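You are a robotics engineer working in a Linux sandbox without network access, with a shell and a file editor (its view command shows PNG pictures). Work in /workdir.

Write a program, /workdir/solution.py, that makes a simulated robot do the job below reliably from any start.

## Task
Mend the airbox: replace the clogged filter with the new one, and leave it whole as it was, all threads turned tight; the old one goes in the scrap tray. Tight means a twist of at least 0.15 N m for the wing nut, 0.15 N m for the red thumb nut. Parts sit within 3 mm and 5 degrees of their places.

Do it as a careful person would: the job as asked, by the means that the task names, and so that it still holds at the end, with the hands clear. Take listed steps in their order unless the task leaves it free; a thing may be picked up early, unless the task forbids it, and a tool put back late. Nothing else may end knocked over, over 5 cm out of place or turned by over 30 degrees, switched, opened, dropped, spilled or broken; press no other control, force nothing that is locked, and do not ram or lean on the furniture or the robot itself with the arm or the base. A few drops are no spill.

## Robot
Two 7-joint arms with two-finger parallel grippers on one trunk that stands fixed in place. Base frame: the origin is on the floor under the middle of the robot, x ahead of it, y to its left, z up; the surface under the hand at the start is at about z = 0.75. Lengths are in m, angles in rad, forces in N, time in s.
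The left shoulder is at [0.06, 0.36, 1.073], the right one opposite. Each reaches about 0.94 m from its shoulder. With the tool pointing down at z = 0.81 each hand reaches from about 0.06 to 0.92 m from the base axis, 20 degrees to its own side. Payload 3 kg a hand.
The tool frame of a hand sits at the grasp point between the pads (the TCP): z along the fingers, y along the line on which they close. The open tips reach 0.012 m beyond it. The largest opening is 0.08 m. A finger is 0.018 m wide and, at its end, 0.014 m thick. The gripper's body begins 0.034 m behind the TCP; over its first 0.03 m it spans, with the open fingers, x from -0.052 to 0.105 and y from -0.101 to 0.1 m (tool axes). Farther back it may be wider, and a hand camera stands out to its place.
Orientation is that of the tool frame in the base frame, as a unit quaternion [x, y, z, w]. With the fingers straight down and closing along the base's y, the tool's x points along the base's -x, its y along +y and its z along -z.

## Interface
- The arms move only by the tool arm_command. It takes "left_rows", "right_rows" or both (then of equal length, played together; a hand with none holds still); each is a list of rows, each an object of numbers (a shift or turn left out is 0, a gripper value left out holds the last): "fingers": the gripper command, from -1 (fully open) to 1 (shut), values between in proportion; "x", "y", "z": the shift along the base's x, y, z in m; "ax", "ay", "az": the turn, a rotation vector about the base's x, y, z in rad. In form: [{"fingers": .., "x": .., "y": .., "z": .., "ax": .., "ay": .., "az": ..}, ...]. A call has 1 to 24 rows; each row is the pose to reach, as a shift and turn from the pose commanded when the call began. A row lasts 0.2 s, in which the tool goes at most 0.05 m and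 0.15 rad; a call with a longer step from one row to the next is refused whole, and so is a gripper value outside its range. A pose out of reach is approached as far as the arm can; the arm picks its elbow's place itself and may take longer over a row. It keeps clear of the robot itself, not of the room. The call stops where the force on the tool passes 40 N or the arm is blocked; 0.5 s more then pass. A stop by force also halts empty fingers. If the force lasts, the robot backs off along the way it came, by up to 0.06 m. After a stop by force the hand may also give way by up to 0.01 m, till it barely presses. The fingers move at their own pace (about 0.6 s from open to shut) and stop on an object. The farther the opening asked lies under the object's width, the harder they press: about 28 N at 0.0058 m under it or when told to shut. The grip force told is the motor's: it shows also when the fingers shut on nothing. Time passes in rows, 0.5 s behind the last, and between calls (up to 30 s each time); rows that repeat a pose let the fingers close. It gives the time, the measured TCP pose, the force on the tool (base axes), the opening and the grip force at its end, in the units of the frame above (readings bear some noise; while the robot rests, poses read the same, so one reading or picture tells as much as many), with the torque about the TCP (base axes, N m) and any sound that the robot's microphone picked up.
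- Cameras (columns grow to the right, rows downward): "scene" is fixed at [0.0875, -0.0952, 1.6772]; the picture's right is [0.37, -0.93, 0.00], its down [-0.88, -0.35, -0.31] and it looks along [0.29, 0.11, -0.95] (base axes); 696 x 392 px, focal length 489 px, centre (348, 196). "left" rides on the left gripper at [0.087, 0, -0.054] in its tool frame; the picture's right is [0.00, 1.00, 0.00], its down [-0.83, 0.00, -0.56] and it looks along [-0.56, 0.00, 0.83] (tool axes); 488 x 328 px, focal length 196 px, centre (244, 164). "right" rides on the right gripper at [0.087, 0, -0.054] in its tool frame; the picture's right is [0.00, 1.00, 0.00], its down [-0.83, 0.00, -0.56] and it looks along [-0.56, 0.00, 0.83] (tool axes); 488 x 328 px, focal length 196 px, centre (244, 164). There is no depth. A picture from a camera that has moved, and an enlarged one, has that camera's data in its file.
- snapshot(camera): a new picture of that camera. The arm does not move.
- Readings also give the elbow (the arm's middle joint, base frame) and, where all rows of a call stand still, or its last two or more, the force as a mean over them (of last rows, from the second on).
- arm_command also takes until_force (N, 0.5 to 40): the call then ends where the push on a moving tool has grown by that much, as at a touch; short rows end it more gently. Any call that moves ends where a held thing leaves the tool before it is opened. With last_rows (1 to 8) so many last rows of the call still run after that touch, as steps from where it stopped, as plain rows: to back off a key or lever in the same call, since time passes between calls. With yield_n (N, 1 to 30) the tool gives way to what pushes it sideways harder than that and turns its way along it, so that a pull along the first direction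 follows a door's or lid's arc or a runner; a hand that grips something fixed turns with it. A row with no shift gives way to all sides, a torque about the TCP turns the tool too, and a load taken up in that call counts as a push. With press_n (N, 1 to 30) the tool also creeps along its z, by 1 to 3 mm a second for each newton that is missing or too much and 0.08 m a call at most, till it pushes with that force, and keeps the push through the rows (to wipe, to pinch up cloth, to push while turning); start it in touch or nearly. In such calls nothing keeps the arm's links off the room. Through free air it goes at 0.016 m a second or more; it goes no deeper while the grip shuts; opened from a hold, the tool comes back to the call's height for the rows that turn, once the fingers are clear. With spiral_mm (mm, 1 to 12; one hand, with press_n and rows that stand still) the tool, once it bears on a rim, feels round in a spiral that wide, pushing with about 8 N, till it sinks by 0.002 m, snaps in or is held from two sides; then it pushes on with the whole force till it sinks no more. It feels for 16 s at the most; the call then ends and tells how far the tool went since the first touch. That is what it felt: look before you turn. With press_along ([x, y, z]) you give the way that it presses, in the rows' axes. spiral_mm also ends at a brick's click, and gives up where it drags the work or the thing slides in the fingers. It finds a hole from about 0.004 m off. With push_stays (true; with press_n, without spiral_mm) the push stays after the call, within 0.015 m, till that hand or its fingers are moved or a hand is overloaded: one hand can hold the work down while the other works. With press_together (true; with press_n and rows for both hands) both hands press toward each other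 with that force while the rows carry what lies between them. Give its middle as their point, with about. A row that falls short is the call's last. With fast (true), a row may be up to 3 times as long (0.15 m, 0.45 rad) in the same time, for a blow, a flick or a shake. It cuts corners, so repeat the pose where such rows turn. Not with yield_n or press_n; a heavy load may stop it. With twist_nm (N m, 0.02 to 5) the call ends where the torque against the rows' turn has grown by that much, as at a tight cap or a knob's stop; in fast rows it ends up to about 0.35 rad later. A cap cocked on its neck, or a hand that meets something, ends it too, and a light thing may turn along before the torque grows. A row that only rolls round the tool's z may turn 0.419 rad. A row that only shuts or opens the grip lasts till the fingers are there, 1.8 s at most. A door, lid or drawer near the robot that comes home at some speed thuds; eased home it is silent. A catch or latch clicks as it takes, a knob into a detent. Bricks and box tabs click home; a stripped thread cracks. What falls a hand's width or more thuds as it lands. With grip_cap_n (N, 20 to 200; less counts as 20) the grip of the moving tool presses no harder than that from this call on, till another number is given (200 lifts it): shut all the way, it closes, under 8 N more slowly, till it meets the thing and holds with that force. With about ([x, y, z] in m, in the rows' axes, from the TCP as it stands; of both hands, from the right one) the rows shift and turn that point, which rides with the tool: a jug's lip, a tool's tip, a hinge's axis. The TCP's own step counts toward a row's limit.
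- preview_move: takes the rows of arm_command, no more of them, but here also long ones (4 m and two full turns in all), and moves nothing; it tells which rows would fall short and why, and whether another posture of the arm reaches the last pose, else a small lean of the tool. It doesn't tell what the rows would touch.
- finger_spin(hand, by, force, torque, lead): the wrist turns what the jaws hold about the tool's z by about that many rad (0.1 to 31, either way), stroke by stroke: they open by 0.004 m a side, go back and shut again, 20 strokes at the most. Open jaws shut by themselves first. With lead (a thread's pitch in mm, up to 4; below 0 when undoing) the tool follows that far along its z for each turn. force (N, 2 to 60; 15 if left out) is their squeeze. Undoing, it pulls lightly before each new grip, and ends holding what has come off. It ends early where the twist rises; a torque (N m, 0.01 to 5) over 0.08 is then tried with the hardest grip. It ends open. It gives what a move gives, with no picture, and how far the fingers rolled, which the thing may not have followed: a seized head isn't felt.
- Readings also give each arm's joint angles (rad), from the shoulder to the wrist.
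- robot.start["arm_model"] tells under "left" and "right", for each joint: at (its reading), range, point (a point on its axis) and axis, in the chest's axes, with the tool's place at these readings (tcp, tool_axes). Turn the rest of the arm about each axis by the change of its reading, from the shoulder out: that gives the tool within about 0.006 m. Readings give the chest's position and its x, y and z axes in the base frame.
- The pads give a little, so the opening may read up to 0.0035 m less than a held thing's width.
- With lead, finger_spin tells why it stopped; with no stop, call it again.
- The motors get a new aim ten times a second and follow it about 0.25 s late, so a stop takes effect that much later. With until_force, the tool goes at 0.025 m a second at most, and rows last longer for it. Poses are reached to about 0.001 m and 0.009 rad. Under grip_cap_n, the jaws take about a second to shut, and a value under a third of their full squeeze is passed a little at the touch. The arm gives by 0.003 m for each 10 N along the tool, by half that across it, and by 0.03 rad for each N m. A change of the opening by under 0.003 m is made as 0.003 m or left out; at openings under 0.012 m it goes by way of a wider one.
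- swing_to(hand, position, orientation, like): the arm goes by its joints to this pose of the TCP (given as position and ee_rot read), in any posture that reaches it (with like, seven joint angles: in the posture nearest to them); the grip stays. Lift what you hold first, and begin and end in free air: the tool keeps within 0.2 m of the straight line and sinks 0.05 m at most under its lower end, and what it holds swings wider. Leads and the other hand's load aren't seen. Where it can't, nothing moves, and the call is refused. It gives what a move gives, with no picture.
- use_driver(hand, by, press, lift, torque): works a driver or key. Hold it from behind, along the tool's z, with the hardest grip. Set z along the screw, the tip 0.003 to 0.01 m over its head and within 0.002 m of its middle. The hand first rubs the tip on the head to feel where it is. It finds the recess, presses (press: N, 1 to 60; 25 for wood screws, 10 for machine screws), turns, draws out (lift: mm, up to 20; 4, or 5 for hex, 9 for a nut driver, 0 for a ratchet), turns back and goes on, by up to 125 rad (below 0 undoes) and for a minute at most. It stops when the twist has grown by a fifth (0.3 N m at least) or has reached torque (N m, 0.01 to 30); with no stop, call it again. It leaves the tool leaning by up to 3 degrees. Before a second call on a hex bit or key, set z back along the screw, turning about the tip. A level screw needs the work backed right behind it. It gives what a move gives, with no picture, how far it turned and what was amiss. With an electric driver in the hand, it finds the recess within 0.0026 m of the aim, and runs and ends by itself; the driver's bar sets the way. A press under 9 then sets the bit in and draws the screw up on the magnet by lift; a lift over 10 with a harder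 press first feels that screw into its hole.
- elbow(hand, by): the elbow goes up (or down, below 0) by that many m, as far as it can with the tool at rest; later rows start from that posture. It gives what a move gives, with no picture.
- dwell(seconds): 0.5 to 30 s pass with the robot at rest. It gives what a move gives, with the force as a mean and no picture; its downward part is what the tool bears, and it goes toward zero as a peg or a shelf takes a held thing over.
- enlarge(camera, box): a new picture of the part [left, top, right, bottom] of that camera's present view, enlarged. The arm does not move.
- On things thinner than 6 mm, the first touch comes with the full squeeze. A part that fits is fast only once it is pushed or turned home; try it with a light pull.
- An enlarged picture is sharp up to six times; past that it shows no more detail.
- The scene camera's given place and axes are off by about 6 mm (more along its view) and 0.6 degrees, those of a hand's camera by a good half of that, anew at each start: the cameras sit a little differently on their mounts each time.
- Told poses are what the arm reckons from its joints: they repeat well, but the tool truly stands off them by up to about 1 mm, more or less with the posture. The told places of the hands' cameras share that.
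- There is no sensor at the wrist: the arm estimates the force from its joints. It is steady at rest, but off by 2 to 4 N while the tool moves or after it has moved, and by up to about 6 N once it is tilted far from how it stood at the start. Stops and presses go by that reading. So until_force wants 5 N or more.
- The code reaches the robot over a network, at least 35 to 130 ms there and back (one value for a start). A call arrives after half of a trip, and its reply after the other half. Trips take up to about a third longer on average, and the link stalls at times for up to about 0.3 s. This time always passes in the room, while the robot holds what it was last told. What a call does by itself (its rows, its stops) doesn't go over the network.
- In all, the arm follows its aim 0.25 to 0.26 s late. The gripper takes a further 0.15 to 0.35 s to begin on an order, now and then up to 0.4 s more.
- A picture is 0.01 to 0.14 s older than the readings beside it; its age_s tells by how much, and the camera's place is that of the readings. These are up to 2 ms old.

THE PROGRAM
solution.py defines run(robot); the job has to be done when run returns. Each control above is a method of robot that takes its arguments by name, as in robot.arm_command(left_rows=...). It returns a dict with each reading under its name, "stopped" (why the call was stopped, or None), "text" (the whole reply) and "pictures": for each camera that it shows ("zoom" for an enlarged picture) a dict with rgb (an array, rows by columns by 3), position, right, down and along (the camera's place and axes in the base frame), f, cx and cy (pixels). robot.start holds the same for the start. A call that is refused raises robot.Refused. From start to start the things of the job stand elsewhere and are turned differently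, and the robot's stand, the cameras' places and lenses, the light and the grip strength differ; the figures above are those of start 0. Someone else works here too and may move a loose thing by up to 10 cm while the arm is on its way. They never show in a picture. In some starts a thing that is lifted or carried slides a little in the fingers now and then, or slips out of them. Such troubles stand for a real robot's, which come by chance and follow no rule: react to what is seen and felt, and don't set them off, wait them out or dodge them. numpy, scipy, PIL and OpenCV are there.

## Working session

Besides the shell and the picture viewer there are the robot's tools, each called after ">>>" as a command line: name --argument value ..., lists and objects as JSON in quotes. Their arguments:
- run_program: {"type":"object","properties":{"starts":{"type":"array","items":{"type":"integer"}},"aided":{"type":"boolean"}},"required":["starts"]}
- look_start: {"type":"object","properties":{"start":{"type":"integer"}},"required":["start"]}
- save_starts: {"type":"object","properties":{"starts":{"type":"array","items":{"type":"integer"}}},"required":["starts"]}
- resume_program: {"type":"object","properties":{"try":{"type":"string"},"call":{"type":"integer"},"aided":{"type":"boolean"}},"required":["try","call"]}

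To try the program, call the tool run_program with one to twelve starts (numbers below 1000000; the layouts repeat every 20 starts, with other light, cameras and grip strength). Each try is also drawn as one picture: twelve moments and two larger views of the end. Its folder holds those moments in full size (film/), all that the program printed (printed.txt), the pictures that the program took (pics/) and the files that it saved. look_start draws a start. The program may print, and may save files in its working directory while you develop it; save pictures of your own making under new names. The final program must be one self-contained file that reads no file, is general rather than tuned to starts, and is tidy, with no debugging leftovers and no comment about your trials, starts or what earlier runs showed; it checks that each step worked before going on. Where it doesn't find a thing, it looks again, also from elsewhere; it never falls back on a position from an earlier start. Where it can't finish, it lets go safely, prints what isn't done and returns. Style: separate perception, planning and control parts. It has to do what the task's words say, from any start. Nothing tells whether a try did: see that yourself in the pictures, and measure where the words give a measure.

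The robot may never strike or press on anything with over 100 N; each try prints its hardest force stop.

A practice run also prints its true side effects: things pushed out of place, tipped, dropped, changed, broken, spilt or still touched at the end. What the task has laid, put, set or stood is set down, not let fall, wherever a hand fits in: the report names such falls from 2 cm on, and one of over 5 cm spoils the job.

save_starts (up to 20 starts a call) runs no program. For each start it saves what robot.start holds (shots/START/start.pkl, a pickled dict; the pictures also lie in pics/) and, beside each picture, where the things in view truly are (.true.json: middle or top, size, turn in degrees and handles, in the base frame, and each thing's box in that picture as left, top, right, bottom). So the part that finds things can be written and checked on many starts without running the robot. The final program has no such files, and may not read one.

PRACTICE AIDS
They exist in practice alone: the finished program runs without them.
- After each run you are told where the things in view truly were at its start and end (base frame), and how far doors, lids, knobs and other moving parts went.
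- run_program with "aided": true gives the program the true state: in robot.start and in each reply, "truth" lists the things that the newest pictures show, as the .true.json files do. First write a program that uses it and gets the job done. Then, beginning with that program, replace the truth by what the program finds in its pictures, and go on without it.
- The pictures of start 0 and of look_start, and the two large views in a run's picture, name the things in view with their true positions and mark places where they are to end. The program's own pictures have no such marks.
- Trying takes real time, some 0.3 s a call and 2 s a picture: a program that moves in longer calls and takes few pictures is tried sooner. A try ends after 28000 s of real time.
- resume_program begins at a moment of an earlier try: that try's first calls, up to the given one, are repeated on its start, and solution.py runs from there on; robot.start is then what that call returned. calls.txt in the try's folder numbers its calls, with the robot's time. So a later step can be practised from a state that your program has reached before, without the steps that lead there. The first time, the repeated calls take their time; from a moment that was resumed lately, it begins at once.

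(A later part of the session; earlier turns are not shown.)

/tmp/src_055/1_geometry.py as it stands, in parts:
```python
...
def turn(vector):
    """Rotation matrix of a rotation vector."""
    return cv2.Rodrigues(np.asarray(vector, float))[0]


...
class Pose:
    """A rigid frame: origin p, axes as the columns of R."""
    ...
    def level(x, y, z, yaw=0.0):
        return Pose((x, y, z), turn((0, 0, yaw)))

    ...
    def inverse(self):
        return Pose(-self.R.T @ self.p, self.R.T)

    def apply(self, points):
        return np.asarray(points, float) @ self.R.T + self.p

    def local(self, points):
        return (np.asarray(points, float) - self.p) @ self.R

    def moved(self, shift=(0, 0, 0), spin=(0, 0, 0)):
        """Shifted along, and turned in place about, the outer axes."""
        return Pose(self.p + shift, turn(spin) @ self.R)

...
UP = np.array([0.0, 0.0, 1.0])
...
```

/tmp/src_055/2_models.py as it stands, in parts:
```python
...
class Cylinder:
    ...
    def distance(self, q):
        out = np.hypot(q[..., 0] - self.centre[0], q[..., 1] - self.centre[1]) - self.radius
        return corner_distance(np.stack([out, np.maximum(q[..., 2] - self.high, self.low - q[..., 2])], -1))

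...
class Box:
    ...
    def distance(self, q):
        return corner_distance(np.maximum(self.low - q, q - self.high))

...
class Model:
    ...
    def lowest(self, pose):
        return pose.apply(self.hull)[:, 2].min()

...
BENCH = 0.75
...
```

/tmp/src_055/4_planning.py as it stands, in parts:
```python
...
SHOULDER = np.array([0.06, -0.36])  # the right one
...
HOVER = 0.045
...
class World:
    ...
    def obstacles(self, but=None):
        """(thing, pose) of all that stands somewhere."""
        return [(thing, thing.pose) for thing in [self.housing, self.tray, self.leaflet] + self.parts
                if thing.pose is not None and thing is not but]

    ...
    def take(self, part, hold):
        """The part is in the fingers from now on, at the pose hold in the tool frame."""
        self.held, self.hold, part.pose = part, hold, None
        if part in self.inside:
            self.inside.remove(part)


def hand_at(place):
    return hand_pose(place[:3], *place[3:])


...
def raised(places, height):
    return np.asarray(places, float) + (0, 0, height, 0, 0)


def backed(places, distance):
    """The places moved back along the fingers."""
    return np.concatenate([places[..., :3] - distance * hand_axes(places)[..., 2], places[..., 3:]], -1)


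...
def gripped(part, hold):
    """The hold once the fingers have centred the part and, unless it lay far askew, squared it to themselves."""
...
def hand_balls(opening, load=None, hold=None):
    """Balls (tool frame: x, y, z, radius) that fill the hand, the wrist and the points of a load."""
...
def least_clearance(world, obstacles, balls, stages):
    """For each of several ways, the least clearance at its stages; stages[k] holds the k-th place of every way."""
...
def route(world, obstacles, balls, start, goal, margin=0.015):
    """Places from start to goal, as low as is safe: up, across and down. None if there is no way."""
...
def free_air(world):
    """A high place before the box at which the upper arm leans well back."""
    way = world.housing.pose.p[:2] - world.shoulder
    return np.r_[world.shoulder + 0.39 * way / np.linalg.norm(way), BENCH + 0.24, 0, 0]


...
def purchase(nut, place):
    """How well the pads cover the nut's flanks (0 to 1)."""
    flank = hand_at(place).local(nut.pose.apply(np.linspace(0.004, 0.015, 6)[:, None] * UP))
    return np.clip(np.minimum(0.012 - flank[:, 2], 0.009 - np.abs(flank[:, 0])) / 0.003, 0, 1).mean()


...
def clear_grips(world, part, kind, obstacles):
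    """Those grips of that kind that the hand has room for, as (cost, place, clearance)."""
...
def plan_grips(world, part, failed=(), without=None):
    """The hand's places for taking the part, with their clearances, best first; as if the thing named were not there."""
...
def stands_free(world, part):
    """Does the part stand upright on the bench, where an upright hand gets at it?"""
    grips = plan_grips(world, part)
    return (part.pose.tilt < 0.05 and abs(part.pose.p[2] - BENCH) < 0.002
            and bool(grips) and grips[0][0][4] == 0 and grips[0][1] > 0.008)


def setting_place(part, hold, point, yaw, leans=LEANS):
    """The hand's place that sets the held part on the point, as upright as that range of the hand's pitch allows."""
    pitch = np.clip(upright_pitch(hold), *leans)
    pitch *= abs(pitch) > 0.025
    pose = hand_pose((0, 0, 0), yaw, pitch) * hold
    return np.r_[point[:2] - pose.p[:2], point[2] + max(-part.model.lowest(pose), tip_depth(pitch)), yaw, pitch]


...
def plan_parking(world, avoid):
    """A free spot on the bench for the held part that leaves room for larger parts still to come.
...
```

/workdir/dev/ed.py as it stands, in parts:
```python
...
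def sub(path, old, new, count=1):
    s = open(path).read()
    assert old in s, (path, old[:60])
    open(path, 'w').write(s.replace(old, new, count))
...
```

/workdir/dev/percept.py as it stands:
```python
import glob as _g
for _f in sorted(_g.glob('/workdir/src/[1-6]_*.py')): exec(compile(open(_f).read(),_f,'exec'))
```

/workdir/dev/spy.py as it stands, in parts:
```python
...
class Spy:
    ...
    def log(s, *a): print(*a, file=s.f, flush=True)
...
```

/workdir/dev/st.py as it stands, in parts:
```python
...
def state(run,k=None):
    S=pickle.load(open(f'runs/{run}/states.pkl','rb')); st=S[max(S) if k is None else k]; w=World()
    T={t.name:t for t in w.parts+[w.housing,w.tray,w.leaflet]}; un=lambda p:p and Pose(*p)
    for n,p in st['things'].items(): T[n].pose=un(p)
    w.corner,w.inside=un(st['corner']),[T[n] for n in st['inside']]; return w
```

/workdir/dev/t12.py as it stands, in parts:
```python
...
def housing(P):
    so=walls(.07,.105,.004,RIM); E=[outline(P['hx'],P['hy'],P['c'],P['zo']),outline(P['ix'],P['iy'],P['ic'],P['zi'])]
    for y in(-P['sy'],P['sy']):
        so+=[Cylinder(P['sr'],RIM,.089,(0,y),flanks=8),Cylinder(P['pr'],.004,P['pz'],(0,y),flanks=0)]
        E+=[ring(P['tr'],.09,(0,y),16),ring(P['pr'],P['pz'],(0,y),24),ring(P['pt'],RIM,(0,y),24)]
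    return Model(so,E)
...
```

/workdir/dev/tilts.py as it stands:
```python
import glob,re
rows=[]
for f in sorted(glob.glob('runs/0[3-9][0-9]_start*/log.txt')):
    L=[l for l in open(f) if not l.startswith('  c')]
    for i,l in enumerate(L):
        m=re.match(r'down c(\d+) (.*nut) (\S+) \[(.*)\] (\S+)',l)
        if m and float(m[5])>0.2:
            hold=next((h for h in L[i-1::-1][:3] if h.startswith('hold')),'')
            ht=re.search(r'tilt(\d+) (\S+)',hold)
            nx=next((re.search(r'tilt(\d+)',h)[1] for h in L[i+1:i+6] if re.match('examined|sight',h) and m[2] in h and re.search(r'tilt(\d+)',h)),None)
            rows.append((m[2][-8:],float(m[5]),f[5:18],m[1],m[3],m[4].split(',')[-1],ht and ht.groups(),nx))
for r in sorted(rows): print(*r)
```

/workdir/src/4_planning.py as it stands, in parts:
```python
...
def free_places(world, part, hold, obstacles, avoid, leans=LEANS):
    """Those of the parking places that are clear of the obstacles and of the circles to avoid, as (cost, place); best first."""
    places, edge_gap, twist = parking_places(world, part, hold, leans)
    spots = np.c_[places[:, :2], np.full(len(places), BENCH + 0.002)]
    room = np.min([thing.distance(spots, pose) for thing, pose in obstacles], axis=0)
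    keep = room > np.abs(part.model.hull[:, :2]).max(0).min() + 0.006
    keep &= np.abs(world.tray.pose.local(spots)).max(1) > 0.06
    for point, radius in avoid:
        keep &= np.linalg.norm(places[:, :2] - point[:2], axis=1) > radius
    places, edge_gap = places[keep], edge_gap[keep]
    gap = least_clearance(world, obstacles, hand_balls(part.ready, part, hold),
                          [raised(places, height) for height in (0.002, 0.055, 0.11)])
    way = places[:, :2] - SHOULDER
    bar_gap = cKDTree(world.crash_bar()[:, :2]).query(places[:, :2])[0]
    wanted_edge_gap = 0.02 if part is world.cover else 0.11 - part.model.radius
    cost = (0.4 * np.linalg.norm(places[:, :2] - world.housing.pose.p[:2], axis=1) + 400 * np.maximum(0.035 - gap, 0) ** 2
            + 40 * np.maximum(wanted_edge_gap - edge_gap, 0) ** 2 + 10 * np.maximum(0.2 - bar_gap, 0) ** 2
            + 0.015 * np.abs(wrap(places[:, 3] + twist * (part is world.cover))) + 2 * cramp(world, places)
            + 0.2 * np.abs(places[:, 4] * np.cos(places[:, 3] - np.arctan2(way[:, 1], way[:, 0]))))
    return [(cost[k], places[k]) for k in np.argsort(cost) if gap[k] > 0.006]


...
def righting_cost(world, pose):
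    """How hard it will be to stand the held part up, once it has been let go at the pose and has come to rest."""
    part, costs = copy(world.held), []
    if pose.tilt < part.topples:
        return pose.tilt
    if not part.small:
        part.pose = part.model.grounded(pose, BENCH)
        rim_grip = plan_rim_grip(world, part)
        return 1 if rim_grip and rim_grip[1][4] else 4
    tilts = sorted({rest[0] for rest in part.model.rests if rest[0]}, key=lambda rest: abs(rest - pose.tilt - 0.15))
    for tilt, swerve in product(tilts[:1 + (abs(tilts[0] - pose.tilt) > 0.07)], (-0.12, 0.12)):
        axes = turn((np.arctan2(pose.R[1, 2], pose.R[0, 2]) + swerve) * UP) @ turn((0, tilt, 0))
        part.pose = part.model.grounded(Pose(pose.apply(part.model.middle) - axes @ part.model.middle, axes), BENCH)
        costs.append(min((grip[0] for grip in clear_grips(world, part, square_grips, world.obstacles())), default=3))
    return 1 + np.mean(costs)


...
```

```bash
cd /workdir && python3 dev/trials.py 055 | cut -c1-900; python3 dev/tilts.py | grep "wing nut" | cut -c1-140
```

```text
055_start120
   0 wing nu: g0.0 THROWN c269 (0.379,-0.516,0.755 t121) H e121:121:0.78 g0.2 d-0.00/2.08/1 e90:92:0.82 g-0.4 d0.87/0.33/2 e0:1:0.77 e0:1:0.77 g0.0 d0.00/0.01/-0 => 195s (0.414,0.223,0.758 t0) 
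   1 wing nu: g0.0 THROWN c443 (0.5,0.097,0.755 t121) H e121:121:0.80 g0.0 d0.56/1.55/3 e121:118:0.62 e121:118:0.62 g-0.4 d0.12/1.55/0 e90:90:0.77 g-0.4 d0.87/0.30/-0 e0:0:0.73 => 209s (0.374,0.25,0.758 t0) 
   2 right t: g0.0 THROWN c635 (0.514,0.204,0.761 t83) H e83:85:0.73 g0.6 d-0.57/0.31/-0 e0:1:0.77 => 65s (0.447,0.162,0.759 t0) 
   3 wing nu: g0.0 THROWN c735 (0.423,0.244,0.756 t90) H e90:88:0.81 g-0.58 SLIP c811 (0.395,0.285,0.756 t90) H e90:91:0.69 g0.2 d0.17/1.55/0 e121:120:0.79 g-0.4 d0.14/1.55/0 e121:123:0.81 g-0.4 d0.19/1.55/-1 e121:123:0.80 g-0.4 d0.20/1.55/-2 e121:123:0.81 g-0.4 d0.20/1.51/-0 e121:121:0.81 g-0.4 d0.16/1.55/-1 e121:123:0.81 g-0.4 d0.20/1.50/-0 e121:122:0.80 g-0.4 d0.18/1.55/-1 e121:122:0.81 g-0.4 d0.18/1.55/-1 e121:123:0.81 FAILED Failure('the wing nut could not be put in its place') ion.py",  g0.0 d0.00/0.00/-0 
   plate: g0.0 d0.00/0.00/-0 g0.0 d-0.00/0.01/-1 no leaning grip 
   4 wing nu: g-0.4 TROUBLE c1200 Traceback (most recent call last): d0.19/1.55/-2 e121:124:0.80 
055_start121
   0 wing nu: g0.0 THROWN c274 (0.33,-0.587,0.755 t121) H e121:121:0.80 FAILED Blocked() le "solution.py", line 2304, in carry 
   1 wing nu: FAILED Blocked() le "solution.py", line 2304, in carry 
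   2 right t: g0.0 TROUBLE c331 Traceback (most recent call last): d-0.00/0.00/0 
055_start122
   0 wing nu: g0.0 THROWN c249 (0.595,0.063,0.755 t121) H e121:122:0.61 g-0.4 d0.18/1.55/-1 e121:119:0.77 g-0.4 d0.14/1.55/-1 e121:120:0.77 g-0.4 d0.15/1.55/-1 e90:88:0.81 g-0.4 H e90:90:0.32 e90:101:0.30 FAILED Lost('the wing nut was not found') ^^^^^^ 
   1 wing nu: g-0.4 H e90:89:0.33 e90:89:0.32 e90:88:0.29 FAILED Lost('the wing nut was not found') Traceback (most recent call  
   2 right t: H e83:84:0.71 g0.4 THROWN c579 (0.586,-0.4,0.761 t83) H e83:85:0.68 g0.2 d0.00/1.28/-1 e62:62:0.75 g0.4 d-0.58/0.19/-1 e0:5:0.73 g-0.4 d-0.39/0.00/0 e0:1:0.74 g-0.2 d-0.20/0.00/-1 => 226s (0.598,0.148,0.759 t0) 
   3 wing nu: g-0.4 H e90:88:0.30 e90:84:0.31 e90:91:0.32 FAILED Lost('the wing nut was not found') Traceback (most recent call  g0.0 d-0.00/0.00/-0 
   plate: g0.0 d0.00/0.00/-1 g0.0 d0.00/0.00/-0 no leaning grip 
   4 wing nu: g-0.4 H e90:96:0.35 e90:91:0.30 e? FAILED Lost('the wing nut was not found') Traceback (most recent call  
   5 left th: g0.0 THROWN c1039 (0.376,-0.308,0.759 t0) H e0:4:0.77 g0.0 d-0.00/0.00/1 => 22s (0.403,-0.304,0.759 t0) 
055_start123
   0 wing nu: g0.0 TROUBLE c248 Traceback (most recent call last): d-0.00/0.00/-0 
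055_start124
   0 wing nu: g0.0 THROWN c271 (0.655,-0.073,0.755 t121) H e121:120:0.59 e121:119:0.58 g0.0 d0.44/2.00/0 e0:1:0.78 g0.2 d0.20/0.01/-0 => 145s (0.67,-0.088,0.758 t0) 
   1 wing nu: g0.2 THROWN c396 (0.414,-0.207,0.758 t0) H e0:1:0.85 => 0s (0.414,-0.207,0.758 t0) 
   2 right t: g0.0 THROWN c441 (0.694,-0.284,0.761 t83) H e83:87:0.70 g-0.4 d0.88/0.23/-1 e0:2:0.68 g0.0 d0.00/0.00/0 => 93s (0.445,-0.237,0.759 t0) 
   3 wing nu: g0.0 THROWN c564 (0.664,-0.184,0.755 t121) H e121:122:0.82 g-0.2 d0.39/1.55/1 e121:117:0.79 g0.88 d-0.58/0.58/3 e0:1:0.81 g0.6 d0.60/0.01/0 e0:1:0.85 g0.4 d0.40/0.01/-0 e0:0:0.79 g0.4 d0.40/0.02/0 e0:0:0.81 g0.4 d0.40/0.00/-0 e0:0:0.80 g0.4 d0.39/0.01/-0 e0:1:0.80 g0.4 d0.40/0.00/-0 e0:1:0.80 g0.4 d0.40/0.01/-0 e0:0:0.79 g0.4 d0.40/0.02/-0 e0:0:0.81 FAILED Failure('the wing nut could not be put in its place') ion.py",  g0.0 d-0.00/0.00/-1 
   plate: g0.0 d0.00/0.00/-1 g0.0 d0.00/0.01/-1 no leaning grip 
   4 wing nu: g0.4 THROWN c1082 (0.475,-0.268,0.758 t0) H e0:1:0.84 g0.0 d-0.00/0.00/0 => 34s (0.429,-0.178,0.758 t0) 
   5 left th: g0.0 THROWN c1160 (0.49,-0.163,0.761 t83) H e83:83:0.73 g0.0 d0.00/1.45/0 e83:84:0.72 g0.0 d0.44/1.03/-0 e83:86:0.80 g-0.4 d0.88/0.22/-0 e0:3:0.79 => 191s (0.43,0.258,0.759 t0) 
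055_start125
   0 wing nu: g0.0 THROWN c268 (0.701,-0.326,0.755 t121) H e121:122:0.61 g0.4 d0.00/2.53/0 e121:122:0.82 g-0.4 d0.18/1.55/-1 e121:123:0.82 g-0.4 d0.19/1.55/-1 e121:123:0.81 g-0.4 d0.20/1.55/-1 e121:122:0.82 g-0.4 d0.18/1.55/-1 e121:122:0.82 g-0.4 d0.17/1.55/-1 e121:122:0.81 g-0.4 d0.18/1.55/-1 e121:123:0.82 g-0.4 d0.21/1.54/-2 e121:123:0.82 g-0.4 d0.19/1.55/-1 e121:123:0.82 g-0.4 d0.20/1.55/-1 e121:123:0.82 FAILED Failure('the wing nut could not be put in its place') ion.py",  
   1 wing nu: g-0.4 THROWN c709 (0.629,-0.239,0.758 t0) H e0:2:0.76 g0.4 H e0:3:0.68 g-0.2 d-0.20/0.00/-2 e0:2:0.72 => 116s (0.485,-0.257,0.758 t0) 
   2 right t: g0.0 THROWN c834 (0.591,-0.13,0.759 t180) H e180:179:0.78 MAKE ROOM c856 new filter g0.0 d-0.00/0.00/0 MAKE ROOM c878 new filter g0.0 d-0.00/0.00/-0 MAKE ROOM c896 new filter g0.0 d-0.00/0.00/0 MAKE ROOM c915 new filter g0.0 d0.00/0.00/-0 FAILED Failure('the right thumb nut lies where the hand cannot get at  
   3 wing nu: g0.4 THROWN c958 (0.458,-0.253,0.758 t0) H e0:2:0.71 => 0s (0.458,-0.253,0.758 t0) g0.0 d-0.00/0.01/-0 
   plate: g0.0 d0.00/0.00/-1 g0.0 SLIP c1035 (0.743,-0.224,0.757 t0) H e0:1:0.81 g0.0 d-0.00/0.00/0 no leaning grip 
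   4 wing nu: g0.0 THROWN c1093 (0.578,-0.39,0.758 t0) H e0:0:0.68 => 0s (0.578,-0.39,0.758 t0) 
   5 left th: g0.0 THROWN c1134 (0.428,-0.225,0.759 t0) H e0:2:0.79 => 0s (0.428,-0.225,0.759 t0) 
055_start126
   0 wing nu: g0.0 SLIP c253 (0.265,0.211,0.756 t90) H e90:92:0.82 g-0.4 THROWN c314 (1.039,0.77,0.01 t9) H e0:94:0.07 FAILED Lost('the wing nut was not found') art, throw); t = SPY.t 
   1 wing nu: H e? FAILED Lost('the wing nut was not found') Traceback (most recent call  
   2 right t: g0.0 THROWN c460 (0.28,0.22,0.759 t0) H e0:0:0.79 => 0s (0.28,0.22,0.759 t0) 
   3 wing nu: H e? FAILED Lost('the wing nut was not found') Traceback (most recent call  g0.0 d0.00/0.00/-0 
   plate: g0.0 d-0.00/0.00/-0 g0.0 d0.00/0.00/0 no leaning grip 
   4 wing nu: H e? e? FAILED Lost('the wing nut was not found') Traceback (most recent call  
   5 left th: g0.0 THROWN c684 (0.43,0.251,0.759 t0) H e0:7:0.73 => 0s (0.43,0.251,0.759 t0) 
055_start127
   0 wing nu: g0.0 THROWN c259 (0.381,-0.399,0.756 t90) H e90:89:0.82 g0.0 !FORCE c286 H e121:121:0.81 g0.0 H e180:4:0.64 g0.0 d-0.00/0.00/-1 => 116s (0.574,0.188,0.758 t180) 
   1 wing nu: g0.0 THROWN c371 (0.511,-0.334,0.756 t90) H e90:90:0.79 g-0.2 SLIP c417 (0.367,0.032,0.759 t121) H e121:95:0.35 e121:123:0.19 e121:79:0.10 e? FAILED Lost('the wing nut was not found') nds_free(w, part): h.set_asi 
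   2 right t: g0.0 THROWN c539 (0.422,-0.308,0.761 t62) H e62:62:0.71 g-0.2 d0.87/0.00/0 e0:2:0.79 g0.2 d0.20/0.00/0 => 90s (0.359,0.233,0.759 t0) 
   3 wing nu: FAILED Lost('the wing nut lies in the box, where the fingers do not ge g0.0 d0.00/0.00/-1 
   plate: g0.0 d0.00/0.00/-0 g0.0 d-0.00/0.00/0 no leaning grip 
   4 wing nu: FAILED Lost('the wing nut lies in the box, where the fingers do not ge 
   5 left th: g0.0 THROWN c741 (0.43,-0.415,0.761 t83) H e83:83:0.75 g0.2 d-0.00/1.65/0 e62:62:0.80 g-0.58 d0.50/0.00/-0 e0:1:0.77 => 122s (0.333,0.156,0.759 t0) 
055_start128
   0 wing nu: g0.0 THROWN c268 (0.649,0.047,0.756 t90) H e90:91:0.70 g0.0 d0.00/1.54/-1 e90:88:0.75 g-0.4 d0.88/0.25/-4 e0:1:0.83 g0.4 d0.39/0.02/-0 e0:4:0.63 e0:2:0.83 => 190s (0.589,0.158,0.758 t0) 
   1 wing nu: g0.0 THROWN c446 (0.615,0.092,0.755 t121) H e121:118:0.81 g-0.2 d0.31/1.55/-0 e90:92:0.74 e90:91:0.75 g-0.4 d0.88/0.32/-3 e0:1:0.82 g0.4 d0.40/0.00/-0 e0:9:0.57 e0:1:0.83 => 237s (0.59,0.157,0.758 t0) 
   2 right t: g0.0 THROWN c663 (0.449,-0.513,0.759 t180) H e180:177:0.79 g-0.58 !FORCE c696 d0.66/2.00/-0 e83:83:0.76 g-0.58 d0.87/0.00/-0 e0:6:0.71 g0.4 d0.40/0.00/-0 e0:2:0.75 => 178s (0.409,-0.532,0.759 t0) 
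   3 wing nu: g0.0 THROWN c840 (0.581,-0.493,0.755 t121) H e121:122:0.81 g-0.4 d0.18/1.55/-0 e121:120:0.80 g-0.58 d0.88/0.64/2 e0:1:0.85 g0.4 d0.40/0.00/-1 e0:5:0.64 e0:2:0.83 => 199s (0.59,0.157,0.758 t0) g0.0 d0.00/0.00/-1 
   plate: g0.0 d-0.00/0.00/-0 g0.0 d0.00/0.00/-0 no leaning grip 
   4 wing nu: g0.0 THROWN c1089 (0.64,-0.428,0.758 t0) H e0:3:0.71 g-0.2 d-0.20/0.01/-0 => 53s (0.545,-0.444,0.758 t0) 
   5 left th: g0.0 THROWN c1169 (0.505,-0.555,0.759 t180) H e180:179:0.74 g0.88 d-0.29/1.96/-1 e83:84:0.77 g-0.58 d0.88/0.01/-0 e0:6:0.70 g0.4 d0.40/0.01/-1 e0:3:0.80 => 197s (0.589,0.158,0.759 t0) 
055_start129
   0 wing nu: g0.0 THROWN c262 (0.504,-0.141,0.756 t90) H e90:90:0.81 g0.2 d-0.09/1.57/1 e90:91:0.84 g0.4 d-0.58/0.61/-0 e0:2:0.72 g0.4 d0.40/0.01/1 e0:1:0.78 g0.2 d0.20/0.00/-0 e0:1:0.77 => 227s (0.476,-0.323,0.758 t0) 
   1 wing nu: g0.0 TROUBLE c448 Traceback (most recent call last): d-0.00/0.00/1 e0:1:0.79 
055_start130
   0 wing nu: g0.0 THROWN c268 (0.352,0.267,0.756 t90) H e90:91:0.78 g0.0 d0.00/1.60/-1 e90:91:0.74 g-0.4 d0.88/0.30/-2 e0:1:0.79 g-0.2 d-0.20/0.00/0 e0:0:0.64 => 196s (0.503,0.148,0.758 t0) 
   1 wing nu: g0.0 THROWN c454 (0.395,0.122,0.758 t0) H e0:2:0.67 g0.4 d0.41/0.01/1 e0:1:0.78 g0.2 d0.19/0.00/0 e0:1:0.78 g0.0 d-0.00/0.00/2 e0:1:0.77 => 130s (0.49,0.133,0.758 t0) 
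   2 right t: H e0:1:0.78 g0.0 THROWN c619 (0.239,0.239,0.761 t62) H e62:62:0.12 e62:65:0.10 e62:66:0.73 g0.75 d-0.39/0.00/1 e0:1:0.75 => 51s (0.506,0.192,0.759 t0) 
   3 wing nu: g0.0 SLIP c724 (0.431,0.104,0.758 t0) H e0:1:0.75 e0:1:0.75 g0.6 THROWN c772 (0.401,0.127,0.758 t0) H e0:1:0.73 g0.4 d0.40/0.01/-1 e0:0:0.71 g0.4 d0.40/0.00/-0 e0:1:0.73 g0.4 d0.40/0.00/1 e0:1:0.72 g0.4 d0.40/0.01/0 e0:1:0.71 g0.2 d0.20/0.00/0 => 224s (0.413,0.192,0.758 t0) g0.0 d-0.00/0.00/-0 
   plate: g0.0 FAILED Failure('there is no room to put the end plate down') e, 0.15)] TROUBLE c992 Traceback (most recent call last): d0.00/0.00/-0 
055_start131
   0 wing nu: g0.0 TROUBLE c250 Traceback (most recent call last): d0.00/0.00/-1 
wing nut 0.2545 055_start128/ 355 -0.0043  0.88 ('17', '0.6033') 0
wing nut 0.2983 055_start120/ 585 -0.0002  0.872 ('17', '0.5096') 0
wing nut 0.3048 055_start130/ 353 -0.0022  0.88 ('15', '0.1184') 0
wing nut 0.3154 055_start128/ 563 -0.0032  0.88 ('17', '0.6024') 0
wing nut 0.3339 055_start120/ 375 0.0018  0.873 ('16', '0.4346') 0
wing nut 0.487 049_start103/ 853 -0.0009  0.88 ('31', '0.2869') 0
wing nut 0.5806 055_start124/ 670 0.0027  -0.578 ('37', '0.7354') 0
wing nut 0.6143 055_start129/ 351 -0.0001  -0.583 ('34', '0.6874') 0
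wing nut 0.6351 055_start128/ 929 0.0018  0.88 ('37', '0.8174') 0
wing nut 1.0647 049_start103/ 807 0.0015  0.878 ('59', '0.7966') 90
wing nut 1.3326 054_start124/ 774 -0.0001  -0.0 ('78', '0.7571') 121
wing nut 1.3753 054_start124/ 933 -0.0001  -0.0 ('78', '0.7590') 121
wing nut 1.496 055_start120/ 1063 -0.0001  0.204 ('86', '0.7909') 121
wing nut 1.5033 054_start124/ 987 -0.0005  0.0 ('87', '0.7673') 90
wing nut 1.5065 055_start120/ 1005 -0.0002  0.199 ('86', '0.7928') 121
wing nut 1.5242 054_start124/ 605 -0.0005  -0.0 ('87', '0.8006') 90
wing nut 1.5383 055_start128/ 316 -0.0014  0.0 ('90', '0.7101') 90
wing nut 1.5438 055_start125/ 595 -0.0017  0.206 ('86', '0.6599') 121
wing nut 1.5454 055_start122/ 297 -0.0012  0.18 ('88', '0.7576') 121
wing nut 1.5473 055_start122/ 359 -0.0007  0.146 ('90', '0.7503') 90
wing nut 1.5477 055_start120/ 1208 -0.0015  0.193 ('87', '0.7697') 121
wing nut 1.5481 055_start120/ 500 0.0026  0.561 ('89', '0.7903') 121
wing nut 1.5481 055_start125/ 454 -0.0011  0.196 ('86', '0.6626') 121
wing nut 1.5482 055_start125/ 386 -0.0011  0.182 ('87', '0.6496') 121
wing nut 1.5486 055_start124/ 614 0.0006  0.386 ('87', '0.7284') 121
wing nut 1.5487 055_start122/ 327 -0.0007  0.138 ('90', '0.7490') 121
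wing nut 1.5489 055_start120/ 543 0.0000  0.115 ('91', '0.7529') 90
wing nut 1.5497 055_start125/ 490 -0.0009  0.178 ('87', '0.6798') 121
wing nut 1.5504 055_start120/ 976 -0.0016  0.205 ('86', '0.7605') 121
wing nut 1.5507 055_start120/ 1092 -0.0011  0.182 ('87', '0.7727') 121
wing nut 1.5509 055_start125/ 419 -0.0006  0.19 ('86', '0.6494') 121
wing nut 1.5509 055_start125/ 525 -0.0006  0.17 ('87', '0.6562') 121
wing nut 1.551 055_start120/ 1034 -0.0008  0.161 ('88', '0.7689') 121
wing nut 1.5511 055_start120/ 1120 -0.0013  0.183 ('87', '0.7808') 121
wing nut 1.5514 055_start120/ 921 0.0001  0.141 ('89', '0.7806') 121
wing nut 1.5517 055_start125/ 667 -0.0012  0.196 ('86', '0.6583') 121
wing nut 1.5518 055_start128/ 514 -0.0003  0.308 ('92', '0.7857') 90
wing nut 1.552 055_start125/ 632 -0.0014  0.194 ('86', '0.6671') 121
wing nut 1.5531 055_start128/ 889 -0.0005  0.176 ('87', '0.7138') 121
wing nut 1.5535 055_start120/ 863 0.0001  0.172 ('96', '0.3587') 121
wing nut 1.5545 055_start120/ 947 -0.0009  0.19 ('87', '0.7639') 121
wing nut 1.5546 055_start125/ 561 -0.0008  0.18 ('87', '0.6673') 121
wing nut 1.5704 055_start129/ 312 0.0007  -0.086 ('90', '0.6785') 90
wing nut 1.5958 055_start130/ 304 -0.0007  0.0 ('89', '0.7399') 90
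wing nut 1.6378 054_start130/ 581 -0.0036  0.0 ('89', '0.5917') 90
wing nut 1.6379 049_start108/ 1008 0.0094  0.876 ('117', '-0.0054') 116
wing nut 1.6767 054_start124/ 566 0.0010  -0.0 ('98', '0.7719') 121
wing nut 1.7136 054_start124/ 467 0.0003  -0.0 ('98', '0.7770') 121
wing nut 1.787 048_start106/ 202 0.0078  -0.578 ('75', '0.3441') None
wing nut 1.787 048_start106/ 212 0.0072  -0.578 ('105', '0.3194') None
wing nut 1.8948 048_start106/ 128 -0.0039  0.88 ('90', '0.3525') 121
wing nut 2.0 055_start124/ 323 0.0005  0.442 ('135', '0.4320') 0
wing nut 2.0838 055_start120/ 329 0.0007  -0.0 ('123', '0.4472') 90
wing nut 2.1476 049_start103/ 718 -0.0002  -0.579 ('128', '0.2432') 121
wing nut 2.153 049_start103/ 758 -0.0015  0.881 ('112', '0.4042') 121
wing nut 2.529 055_start125/ 352 0.0000  0.0 ('144', '0.7781') 121
```

```bash
cd /workdir && cat dev/ed.py dev/st.py dev/rec.py && sed -n 1,40p dev/clues.py && cat dev/spy.py
```

```text
import os; os.chdir('/workdir')
G,M,V,P,C,J=['src/'+f for f in ('1_geometry.py','2_models.py','3_perception.py','4_planning.py','5_control.py','6_job.py')]
def sub(path, old, new, count=1):
    s = open(path).read()
    assert old in s, (path, old[:60])
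    open(path, 'w').write(s.replace(old, new, count))
def block(path, start, end, new):
    s = open(path).read(); a = s.index(start); b = s.index(end, a + 1)
    open(path, 'w').write(s[:a] + new + s[b:])
import sys,pickle,time,glob
exec(''.join(open(f).read() for f in sorted(glob.glob('/workdir/src/[1-9]_*.py'))))
np.set_printoptions(precision=3, suppress=True, linewidth=200)
def state(run,k=None):
    S=pickle.load(open(f'runs/{run}/states.pkl','rb')); st=S[max(S) if k is None else k]; w=World()
    T={t.name:t for t in w.parts+[w.housing,w.tray,w.leaflet]}; un=lambda p:p and Pose(*p)
    for n,p in st['things'].items(): T[n].pose=un(p)
    w.corner,w.inside=un(st['corner']),[T[n] for n in st['inside']]; return w
from bundle import *; import pickle,re
W=World(); THINGS={t.name:t for t in W.parts+[W.housing,W.tray,W.leaflet]}
class Run:
    def __init__(s,d):
        s.d=d if d.startswith('runs') else glob.glob('runs/'+d)[0]; s.R={r['tag']:r for r in pickle.load(open(s.d+'/views.pkl','rb'))}; s.log=open(s.d+'/log.txt').read().splitlines()
        fs=sorted([f for f in glob.glob(s.d+'/pics/*.png') if '/000_' not in f],key=lambda f:int(f.split('/')[-1].split('_')[0])); s.F={}; k=0
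        for t,r in sorted(s.R.items()):
            p=(Pose(*r['riders'][0][1:])*MOUNT).p
            while np.linalg.norm(np.array(json.load(open(fs[k][:-4]+'.json'))['position'])-p)>0.003: k+=1
            s.F[t]=fs[k]; k+=1
    def view(s,tag):
        r=s.R[tag]; f=s.F[tag]
        un=lambda L:[(fingers_model(r['opening']) if n=='fingers' else THINGS[n].model,Pose(p,R)) for n,p,R in L]
        v=View(load(f),Pose(*r['err']),un(r['riders']),un(r['others'])); v.tool=v.riders[0][1]; v.rec=r; v.zoom='zoom' in f; v.tag=tag; return v
    def group(s,tag):
        "full view and zooms up to tag"
        t=tag
        while t not in s.R or 'zoom' in s.F[t]: t-=1
        return [s.view(k) for k in range(t,tag+1) if k in s.R]
    def notes(s,what,name):
        return [int(l.split()[1][1:]) for l in s.log if l.startswith(what+' ') and name in l]
def truth_pose(v,thing,near):
    key={'cover':'cover','housing':'filter housing'}.get(thing.name,'thumb' if 'thumb' in thing.name else thing.name)
    t=min([t for t in v.rec['truth'] if key in t['name'] and 'centre' in t],key=lambda t:np.linalg.norm(np.array(t['centre'])[:2]-near[:2]))
    p=Pose.level(*t['centre'],np.radians(t['yaw']+90)); h=.09 if thing.name=='housing' else thing.model.height
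    return p*Pose((-0.014*(thing.name=='housing'),0,-h/2))
import sys; sys.path.insert(0,'/workdir/dev')
from rec import *
import time
class E(Eyes):
    def __init__(s,w): s.world=w
import percept; 
def note(*a,**k): pass
percept.note=note
def world_for(r,v):
    w=W; S=pickle.load(open(r.d+'/states.pkl','rb')); st=S[max(k for k in S if S[k]['n']<=v.tag)]
    for t in THINGS.values(): t.pose=None
    for n,p,R in v.rec['others']: THINGS[n].pose=Pose(p,R)
    w.corner=Pose(*st['corner']); w.inside=[THINGS[n] for n in st['inside']]; return w
for run,name in [a.split(':') for a in sys.argv[1:]]:
    r=Run(run); name={'c':'cover','p':'end plate'}[name]
    for tag in r.notes('clues',name)[:3]:
        v=r.view(tag-1); w=world_for(r,v); part=THINGS[name]; w.inside=[p for p in w.inside if p is not part]
        if part.pose is None: continue
        t=[t for t in v.rec['truth'] if name in t['name']]; t0=time.time()
        c=E(w).clues(part,v,np.r_[part.pose.p[:2],BENCH+.02])
        print(run,tag,t and (t[0]['centre'],t[0]['tilt']),'from',part.pose.p[:2].round(2),[(np.round((x-t[0]['centre'])*1000)).tolist() for x in c] if t else c,'%.0fs'%(time.time()-t0),flush=True)


# ---- dev only ----
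import pickle, traceback, time
np.set_printoptions(precision=2, suppress=True, linewidth=200)
class Spy:
    def __init__(s, robot):
        s.r = robot; s.start = robot.start; s.Refused = robot.Refused; s.n = 0; s.truth = robot.start.get('truth') or []; s.f = open('log.txt', 'w'); s.t = 0; s.T = {}
    def log(s, *a): print(*a, file=s.f, flush=True)
    def __getattr__(s, name):
        def call(**kw):
            s.n += 1
            r = getattr(s.r, name)(**kw)
            for p in (r.get('pictures') or {}).values(): p['tag'] = s.n
            if 'truth' in r and name == 'snapshot':
                s.truth = r['truth']; stale(s)
                for t in s.truth:
                    if 'centre' in t and any(k in t['name'] for k in ('tray', 'leaflet', 'filter housing')):
                        o = s.T.get(t['name'])
                        if o and np.abs(np.subtract(o['centre'], t['centre'])).max() > 0.008: s.log('   MOVED', s.n, t['name'], o['centre'], o['yaw'], t['centre'], t['yaw'])
                        s.T[t['name']] = t
            if 'right_position' in r:
                s.t = r['t']; o = {k: v for k, v in kw.items() if not k.endswith('rows')}
                g = lambda k: r[('left_' if 'left_rows' in kw or kw.get('hand') == 'left' else 'right_') + k]
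                s.log(f"  c{s.n} t{r['t']:.0f} n{len(kw.get('right_rows', []))} {o or ''} p{g('position')} y{Pose(R=Rotation.from_quat(g('ee_rot')).as_matrix()).yaw:.2f} F{g('contact_force')} Mz{g('moment')[2]} w{g('grip_width')} g{g('grip_force')} q{g('joint angles')[1]:.1f},{g('joint angles')[2]:.1f}", short(r['stopped']), r.get('heard') or '')
            return r
        return call
STALE = set(); LOST = [None]
def stale(s):
    w = JOB.world
    for th in w.parts + [w.tray, w.housing]:
        if th.pose is None: continue
        t = truth_of(th, th.pose.p)
        if t and ('thumb' not in th.name or sum('thumb' in x['name'] for x in s.truth) == 2):
            d = np.linalg.norm(np.array(t['centre'][:2]) - th.pose.p[:2]); key = (th.name, round(t['centre'][0], 2), round(t['centre'][1], 2))
            if d > 0.022 and not (th.pose.p[2] == BENCH and th is LOST[0]) and key not in STALE: STALE.add(key); s.log(f'STALE c{s.n}', th.name, th.pose.p[:2], '->', t['centre'], t['yaw'], t['tilt'])
STATES = {}
def checkpoint(k):
    w = JOB.world; pk = lambda p: p and (p.p.tolist(), p.R.tolist())
    STATES[k] = dict(n=SPY.n, t=SPY.t, things={t.name: pk(t.pose) for t in w.parts + [w.housing, w.tray, w.leaflet]}, corner=pk(w.corner), inside=[p.name for p in w.inside],
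                     error=pk(JOB.camera.error), aim=pk(JOB.arm.aim), aim_yaw=float(JOB.arm.aim_yaw))
    pickle.dump(STATES, open('states.pkl', 'wb'))
def restore(st):
    w = JOB.world; T = {t.name: t for t in w.parts + [w.housing, w.tray, w.leaflet]}; un = lambda p: p and Pose(*p)
    for n, p in st['things'].items(): T[n].pose = un(p)
    w.corner, w.inside, JOB.camera.error, JOB.arm.aim, JOB.arm.aim_yaw = un(st['corner']), [T[n] for n in st['inside']], un(st['error']), un(st['aim']), st['aim_yaw']
def short(t):
    import re
    return 'STOP ' + re.sub(r'stopped in |\(right hand\)|the | on tool', '', t)[:60] if t else ''
SPY = None; REC = []
KEY = {'cover': 'cover', 'housing': 'filter housing', 'scrap tray': 'scrap tray'}
def truth_of(thing, near):
    key = KEY.get(thing.name, 'thumb' if 'thumb' in thing.name else thing.name)
    c = [t for t in SPY.truth if key in t['name'] and 'centre' in t]
    return min(c, key=lambda t: np.linalg.norm(np.array(t['centre'])[:2] - near[:2]), default=None)
def note(what, *a, peek=False):
    out = []; thing = None
    if what == 'STEP': checkpoint(a[0])
    if what == "SLIPPED": LOST[0] = a[0]
    if what == "grip": LOST[0] = None
    for x in a:
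        if isinstance(x, Thing): thing = x; out.append(x.name)
        elif isinstance(x, Pose) and thing is not None and x is a[1]:
            t = truth_of(thing, x.p); mid = x.apply((0.014 * (thing.name == "housing"), 0, (thing.model.height if thing.name != "housing" else .09) / 2))
            out.append(f"at{np.round(x.p, 4).tolist()} yaw{np.degrees(x.yaw):.1f}" + (f" err{(mid - t['centre']) * 1000} tyaw{t['yaw'] + 90} tilt{t['tilt']}" if t else ''))
        elif isinstance(x, Pose): out.append(f"p{x.p * 1000} r{np.degrees(turn_vector(x.R @ DOWN))}")
        elif isinstance(x, float): out.append(f"{x:.4f}")
        else: out.append(str(x))
    if peek and SPY.start.get('truth') is not None:
        SPY.snapshot(camera='right'); t = truth_of(thing, JOB.arm.pose.p); h = truth_of(JOB.world.housing, JOB.arm.pose.p)
        out.append(f"T{t and (t['centre'], t['yaw'], t['tilt'])} H{h and (h['centre'][:2], h['yaw'])}")
    SPY.log(f"{what} c{SPY.n}", *out)
_vi = View.__init__
def _view_init(self, picture, *a, **k):
    _vi(self, picture, *a, **k)
    if 'tag' in picture:
        names = {id(t.model): t.name for t in JOB.world.parts + [JOB.world.housing, JOB.world.tray, JOB.world.leaflet]}
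        pk = lambda L: [(names.get(id(m), 'fingers'), p.p, p.R) for m, p in L]
        REC.append(dict(tag=picture['tag'], err=(JOB.camera.error.p, JOB.camera.error.R), opening=JOB.arm.opening, riders=pk(self.riders), others=pk(self.blockers[len(self.riders):]), truth=SPY.truth))
View.__init__ = _view_init
_ji = Job.__init__
def _job_init(self, robot):
    global JOB
    JOB = self; _ji(self, robot); self.arm, self.camera = self.handler.arm, self.handler.eyes.camera
Job.__init__ = _job_init
_run = run
def run(robot):
    global SPY
    SPY = Spy(robot); t0 = time.process_time()
    try: _run(SPY)
    except Exception:
        SPY.log(traceback.format_exc()); print(traceback.format_exc()[-300:])
    pickle.dump(REC, open('views.pkl', 'wb')); print(f'cpu {time.process_time() - t0:.0f}')
```

```bash
cd /workdir && cat > dev/right.py <<'EOF'
# kinematic benchmark of standing a fallen nut up: python3 dev/right.py seed n
import sys; sys.path.insert(0,'/workdir/dev')
from st import *
from collections import Counter
rng=np.random.default_rng(int(sys.argv[1])); res=Counter(); t0=time.time()
runs=sorted(glob.glob('runs/040_start*'))+[d for d in sorted(glob.glob('runs/035_start*')) if int(d[14:])>=92]
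for it in range(int(sys.argv[2])):
    rng=np.random.default_rng([int(sys.argv[1]),it])
    d=runs[rng.integers(len(runs))][5:]; wing=rng.random()<0.6
    w=state(d,int(rng.choice([4,9]) if wing else rng.choice([1,2,11,12]))); n=w.wing_nut if wing else w.thumb_nuts[int(rng.integers(2))]
    if n in w.inside: w.inside.remove(n)
    n.pose=None; rests=[r for r in n.model.rests if 0.5<r[0]<3 and abs(r[1])<1]
    def lay(p,tilt,roll,head):
        R=turn(head*UP)@turn((0,tilt,0))@turn(roll*UP); q=Pose(np.r_[p[:2],0]-(R@n.model.middle)*(1,1,0),R); return q.moved((0,0,BENCH-n.model.lowest(q)))
    while True:
        p=w.housing.pose.apply((rng.uniform(-.14,.2),rng.uniform(-.3,.3),0.008)); x,y,_=w.corner.local(p)
        if x>0.01 and y<-0.01 and min(t.distance(p,q) for t,q in w.obstacles())>0.017: break
    r=rests[rng.integers(len(rests))] if not wing or rng.random()<.5 else (2.11,0); n.pose=lay(p,r[0],r[1],rng.uniform(0,7)); out='stuck'; log=[]
    for move in range(1,10):
        g=[x for x in plan_grips(w,n)]
        if not g: out='nogrip' if move==1 else 'nogrip later'; break
        gg=next((x for x in g[:8] if route(w,w.obstacles(),hand_balls(n.ready),free_air(w),backed(x[0],HOVER))),None)
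        if gg is None: out='noway' if move==1 else 'noway later'; break
        hand=hand_at(gg[0]); true=hand.inverse()*n.pose
        square=abs(true.R[1,2])<0.45; w.take(n,gripped(n,true))
        if square: true=w.hold
        s=plan_parking(w,())
        if s is None: out='noroom'; break
        pl=setting_place(n,w.hold,*s); q=hand_at(pl)*true; w.held=None; log.append((round(gg[0][4],2),square,round(pl[4],2),round(q.tilt,2)))
        if q.tilt<n.topples+.02:
            n.pose=Pose.level(*(q.p[:2]+rng.normal(0,.002,2)),BENCH,q.yaw+rng.normal(0,.03))
            if stands_free(w,n): out=move; break
            continue
        r=(rng.choice([1.08,1.45]),) if not wing else (np.pi/2 if rng.random()<.2 else 2.11,)
        n.pose=lay(q.apply(n.model.middle)+rng.normal(0,.004,3),r[0],0,np.arctan2(q.R[1,2],q.R[0,2])+rng.normal(0,.06))
    res['wing' if wing else 'thumb',out]+=1
    if (isinstance(out,str) or out>3) and len(sys.argv)>3: print(it,d,n.name,out,p[:2].round(2),[tuple(map(float,l)) for l in log],flush=True)
for k in ('thumb','wing'): print(k,sorted([(str(b),c) for (a,b),c in res.items() if a==k]))
print('%.0f s'%(time.time()-t0))
EOF
(timeout 560 python3 dev/right.py 1 30 > /tmp/r1.txt 2>&1 &) ; cp -r src /tmp/src_before56; sleep 2
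python3 - <<'EOF'
import sys; sys.path.insert(0,'dev')
from ed import *
sub(P,'''    for tilt, swerve in product(tilts[:1 + (abs(tilts[0] - pose.tilt) > 0.07)], (-0.12, 0.12)):''','''    for tilt, swerve in product(tilts[:2], (-0.12, 0.12)):''')
sub(P,'''    way = places[:, :2] - SHOULDER
    bar_gap =''','''    upright = np.c_[places[:, :2], np.full(len(places), BENCH + part.grip_z), places[:, 3], np.zeros(len(places))]
    awkward = bool(places[:, 4].any()) and least_clearance(world, obstacles, hand_balls(part.ready),
                                                           [upright, raised(upright, HOVER)]) < 0.015
    way = places[:, :2] - SHOULDER
    bar_gap =''')
sub(P,'''            + 0.2 * np.abs(places[:, 4] * np.cos(places[:, 3] - np.arctan2(way[:, 1], way[:, 0]))))''','''            + 0.2 * np.abs(places[:, 4] * np.cos(places[:, 3] - np.arctan2(way[:, 1], way[:, 0]))) + 0.8 * awkward)''')
EOF
timeout 560 python3 dev/right.py 1 30 v; sleep 5; cat /tmp/r1.txt
```

```text
3 040_start108 wing nut nogrip [ 0.52 -0.29] []
10 040_start103 wing nut nogrip [ 0.51 -0.06] []
11 035_start98 wing nut 6 [0.55 0.08] [(0.4, 0.0, 0.0, 2.24), (0.0, 0.0, 0.0, 2.11), (0.0, 1.0, 0.0, 2.11), (0.0, 1.0, 0.88, 0.69), (0.6, 1.0, 0.6, 0.0), (0.4, 1.0, 0.4, 0.0)]
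15 040_start105 right thumb nut nogrip [0.59 0.07] []
17 035_start94 wing nut 7 [0.53 0.07] [(0.4, 0.0, -0.0, 2.11), (-0.4, 1.0, 0.0, 1.71), (-0.4, 1.0, 0.0, 1.71), (-0.4, 1.0, 0.0, 1.71), (-0.4, 1.0, 0.0, 1.71), (-0.4, 1.0, 0.0, 1.71), (-0.4, 1.0, 0.88, 0.29)]
18 040_start108 wing nut 4 [ 0.6  -0.06] [(0.4, 0.0, -0.29, 1.55), (-0.4, 1.0, 0.0, 1.71), (-0.4, 1.0, 0.0, 1.71), (0.88, 1.0, -0.58, 0.65)]
20 040_start106 wing nut 4 [0.51 0.18] [(0.2, 1.0, -0.0, 1.91), (-0.4, 1.0, 0.88, 0.29), (0.6, 1.0, 0.6, 0.0), (0.0, 1.0, -0.0, 0.0)]
25 040_start110 wing nut stuck [ 0.3  -0.21] [(0.0, 0.0, -0.0, 2.11), (-0.4, 1.0, 0.0, 1.71), (-0.4, 1.0, 0.0, 1.71), (-0.4, 1.0, 0.0, 1.71), (-0.4, 1.0, 0.0, 1.71), (-0.4, 1.0, 0.0, 1.71), (-0.4, 1.0, 0.0, 1.71), (-0.4, 1.0, 0.0, 1.71), (-0.4, 1.0, 0.0, 1.71)]
thumb [('1', 6), ('2', 5), ('3', 1), ('4', 1), ('nogrip', 1), ('noway later', 1)]
wing [('1', 1), ('2', 2), ('3', 6), ('4', 1), ('7', 1), ('nogrip', 2), ('stuck', 2)]
380 s
```

```bash
cd /workdir && cat > /tmp/t1.py <<'EOF'
import sys; sys.path.insert(0,'/workdir/dev')
from st import *
w=state('040_start110',9); n=w.wing_nut
if n in w.inside: w.inside.remove(n)
def lay(p,tilt,roll,head):
    R=turn(head*UP)@turn((0,tilt,0))@turn(roll*UP); q=Pose(np.r_[p[:2],0]-(R@n.model.middle)*(1,1,0),R); return q.moved((0,0,BENCH-n.model.lowest(q)))
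print(w.corner.p,[(t.name,p.p.round(2)) for t,p in w.obstacles()])
n.pose=None
free=[(t,p) for t,p in w.obstacles() if t is w.leaflet]
for tilt in (2.0,2.11,2.16):
  for head in (0,np.pi):
    n.pose=lay(np.array([0.5,-0.25,0]),tilt,0,head)
    g=sorted(clear_grips(w,n,square_grips,[]),key=lambda g:g[0])
    seen=set()
    print('tilt',tilt,'head',head)
    for c,pl,gap in g:
        k=(round(pl[3],1),pl[4])
        if k in seen or len(seen)>4: continue
        seen.add(k); print('   ',round(c,2),pl,round(gap,4),round(purchase(n,pl),2))
EOF
python3 /tmp/t1.py
```

```text
[0.23  0.401 0.75 ] [('housing', array([ 0.36, -0.01,  0.75])), ('scrap tray', array([0.43, 0.31, 0.75])), ('leaflet', array([ 0.61, -0.03,  0.75])), ('right thumb nut', array([0.5 , 0.22, 0.75])), ('left thumb nut', array([0.31, 0.33, 0.75])), ('wing nut', array([0.49, 0.13, 0.75])), ('cover', array([ 0.4 , -0.35,  0.75])), ('end plate', array([ 0.36, -0.01,  0.81])), ('clogged filter', array([0.43, 0.31, 0.75])), ('new filter', array([ 0.36, -0.01,  0.75]))]
tilt 2.0 head 0
    2.11 [ 0.501 -0.25   0.765  3.142 -0.2  ] 0.0075 0.69
    2.27 [ 0.504 -0.25   0.763  3.142  0.   ] 0.0308 0.75
    2.4 [ 0.501 -0.25   0.765  0.     0.2  ] 0.0075 0.69
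    2.57 [ 0.504 -0.25   0.763  0.     0.   ] 0.0308 0.75
    2.7 [ 0.501 -0.25   0.765  3.142  0.2  ] 0.0592 0.55
tilt 2.0 head 3.141592653589793
    2.08 [ 0.499 -0.25   0.765  0.    -0.2  ] 0.0617 0.69
    2.27 [ 0.496 -0.25   0.763  0.     0.   ] 0.037 0.75
    2.39 [ 0.499 -0.25   0.765  3.142  0.2  ] 0.0603 0.69
    2.57 [ 0.496 -0.25   0.763  3.142  0.   ] 0.037 0.75
    2.71 [ 0.499 -0.25   0.765  0.     0.2  ] 0.0091 0.55
tilt 2.11 head 0
    2.33 [ 0.499 -0.25   0.765  3.142 -0.2  ] 0.0091 0.63
    2.41 [ 0.504 -0.25   0.763  3.142  0.   ] 0.0309 0.64
    2.62 [ 0.499 -0.25   0.765  0.     0.2  ] 0.0091 0.63
    2.71 [ 0.504 -0.25   0.763  0.     0.   ] 0.0309 0.64
    2.94 [ 0.501 -0.25   0.765  3.142  0.2  ] 0.0592 0.5
tilt 2.11 head 3.141592653589793
    2.3 [ 0.501 -0.25   0.765  0.    -0.2  ] 0.0596 0.63
    2.41 [ 0.496 -0.25   0.763  0.     0.   ] 0.0368 0.64
    2.6 [ 0.501 -0.25   0.765  3.142  0.2  ] 0.0592 0.63
    2.71 [ 0.496 -0.25   0.763  3.142  0.   ] 0.0368 0.64
    2.96 [ 0.499 -0.25   0.765  0.     0.2  ] 0.0091 0.5
tilt 2.16 head 0
    2.43 [ 0.499 -0.25   0.765  3.142 -0.2  ] 0.0091 0.58
    2.48 [ 0.504 -0.25   0.763  3.142  0.   ] 0.031 0.61
    2.72 [ 0.499 -0.25   0.765  0.     0.2  ] 0.0091 0.58
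    2.77 [ 0.504 -0.25   0.763  0.     0.   ] 0.031 0.61
    3.04 [ 0.501 -0.25   0.765  3.142  0.2  ] 0.0593 0.49
tilt 2.16 head 3.141592653589793
    2.4 [ 0.501 -0.25   0.765  0.    -0.2  ] 0.0596 0.58
    2.47 [ 0.496 -0.25   0.763  0.     0.   ] 0.0367 0.61
    2.71 [ 0.501 -0.25   0.765  3.142  0.2  ] 0.0593 0.58
    2.78 [ 0.496 -0.25   0.763  3.142  0.   ] 0.0367 0.61
    3.05 [ 0.499 -0.25   0.765  0.     0.2  ] 0.0091 0.49
```

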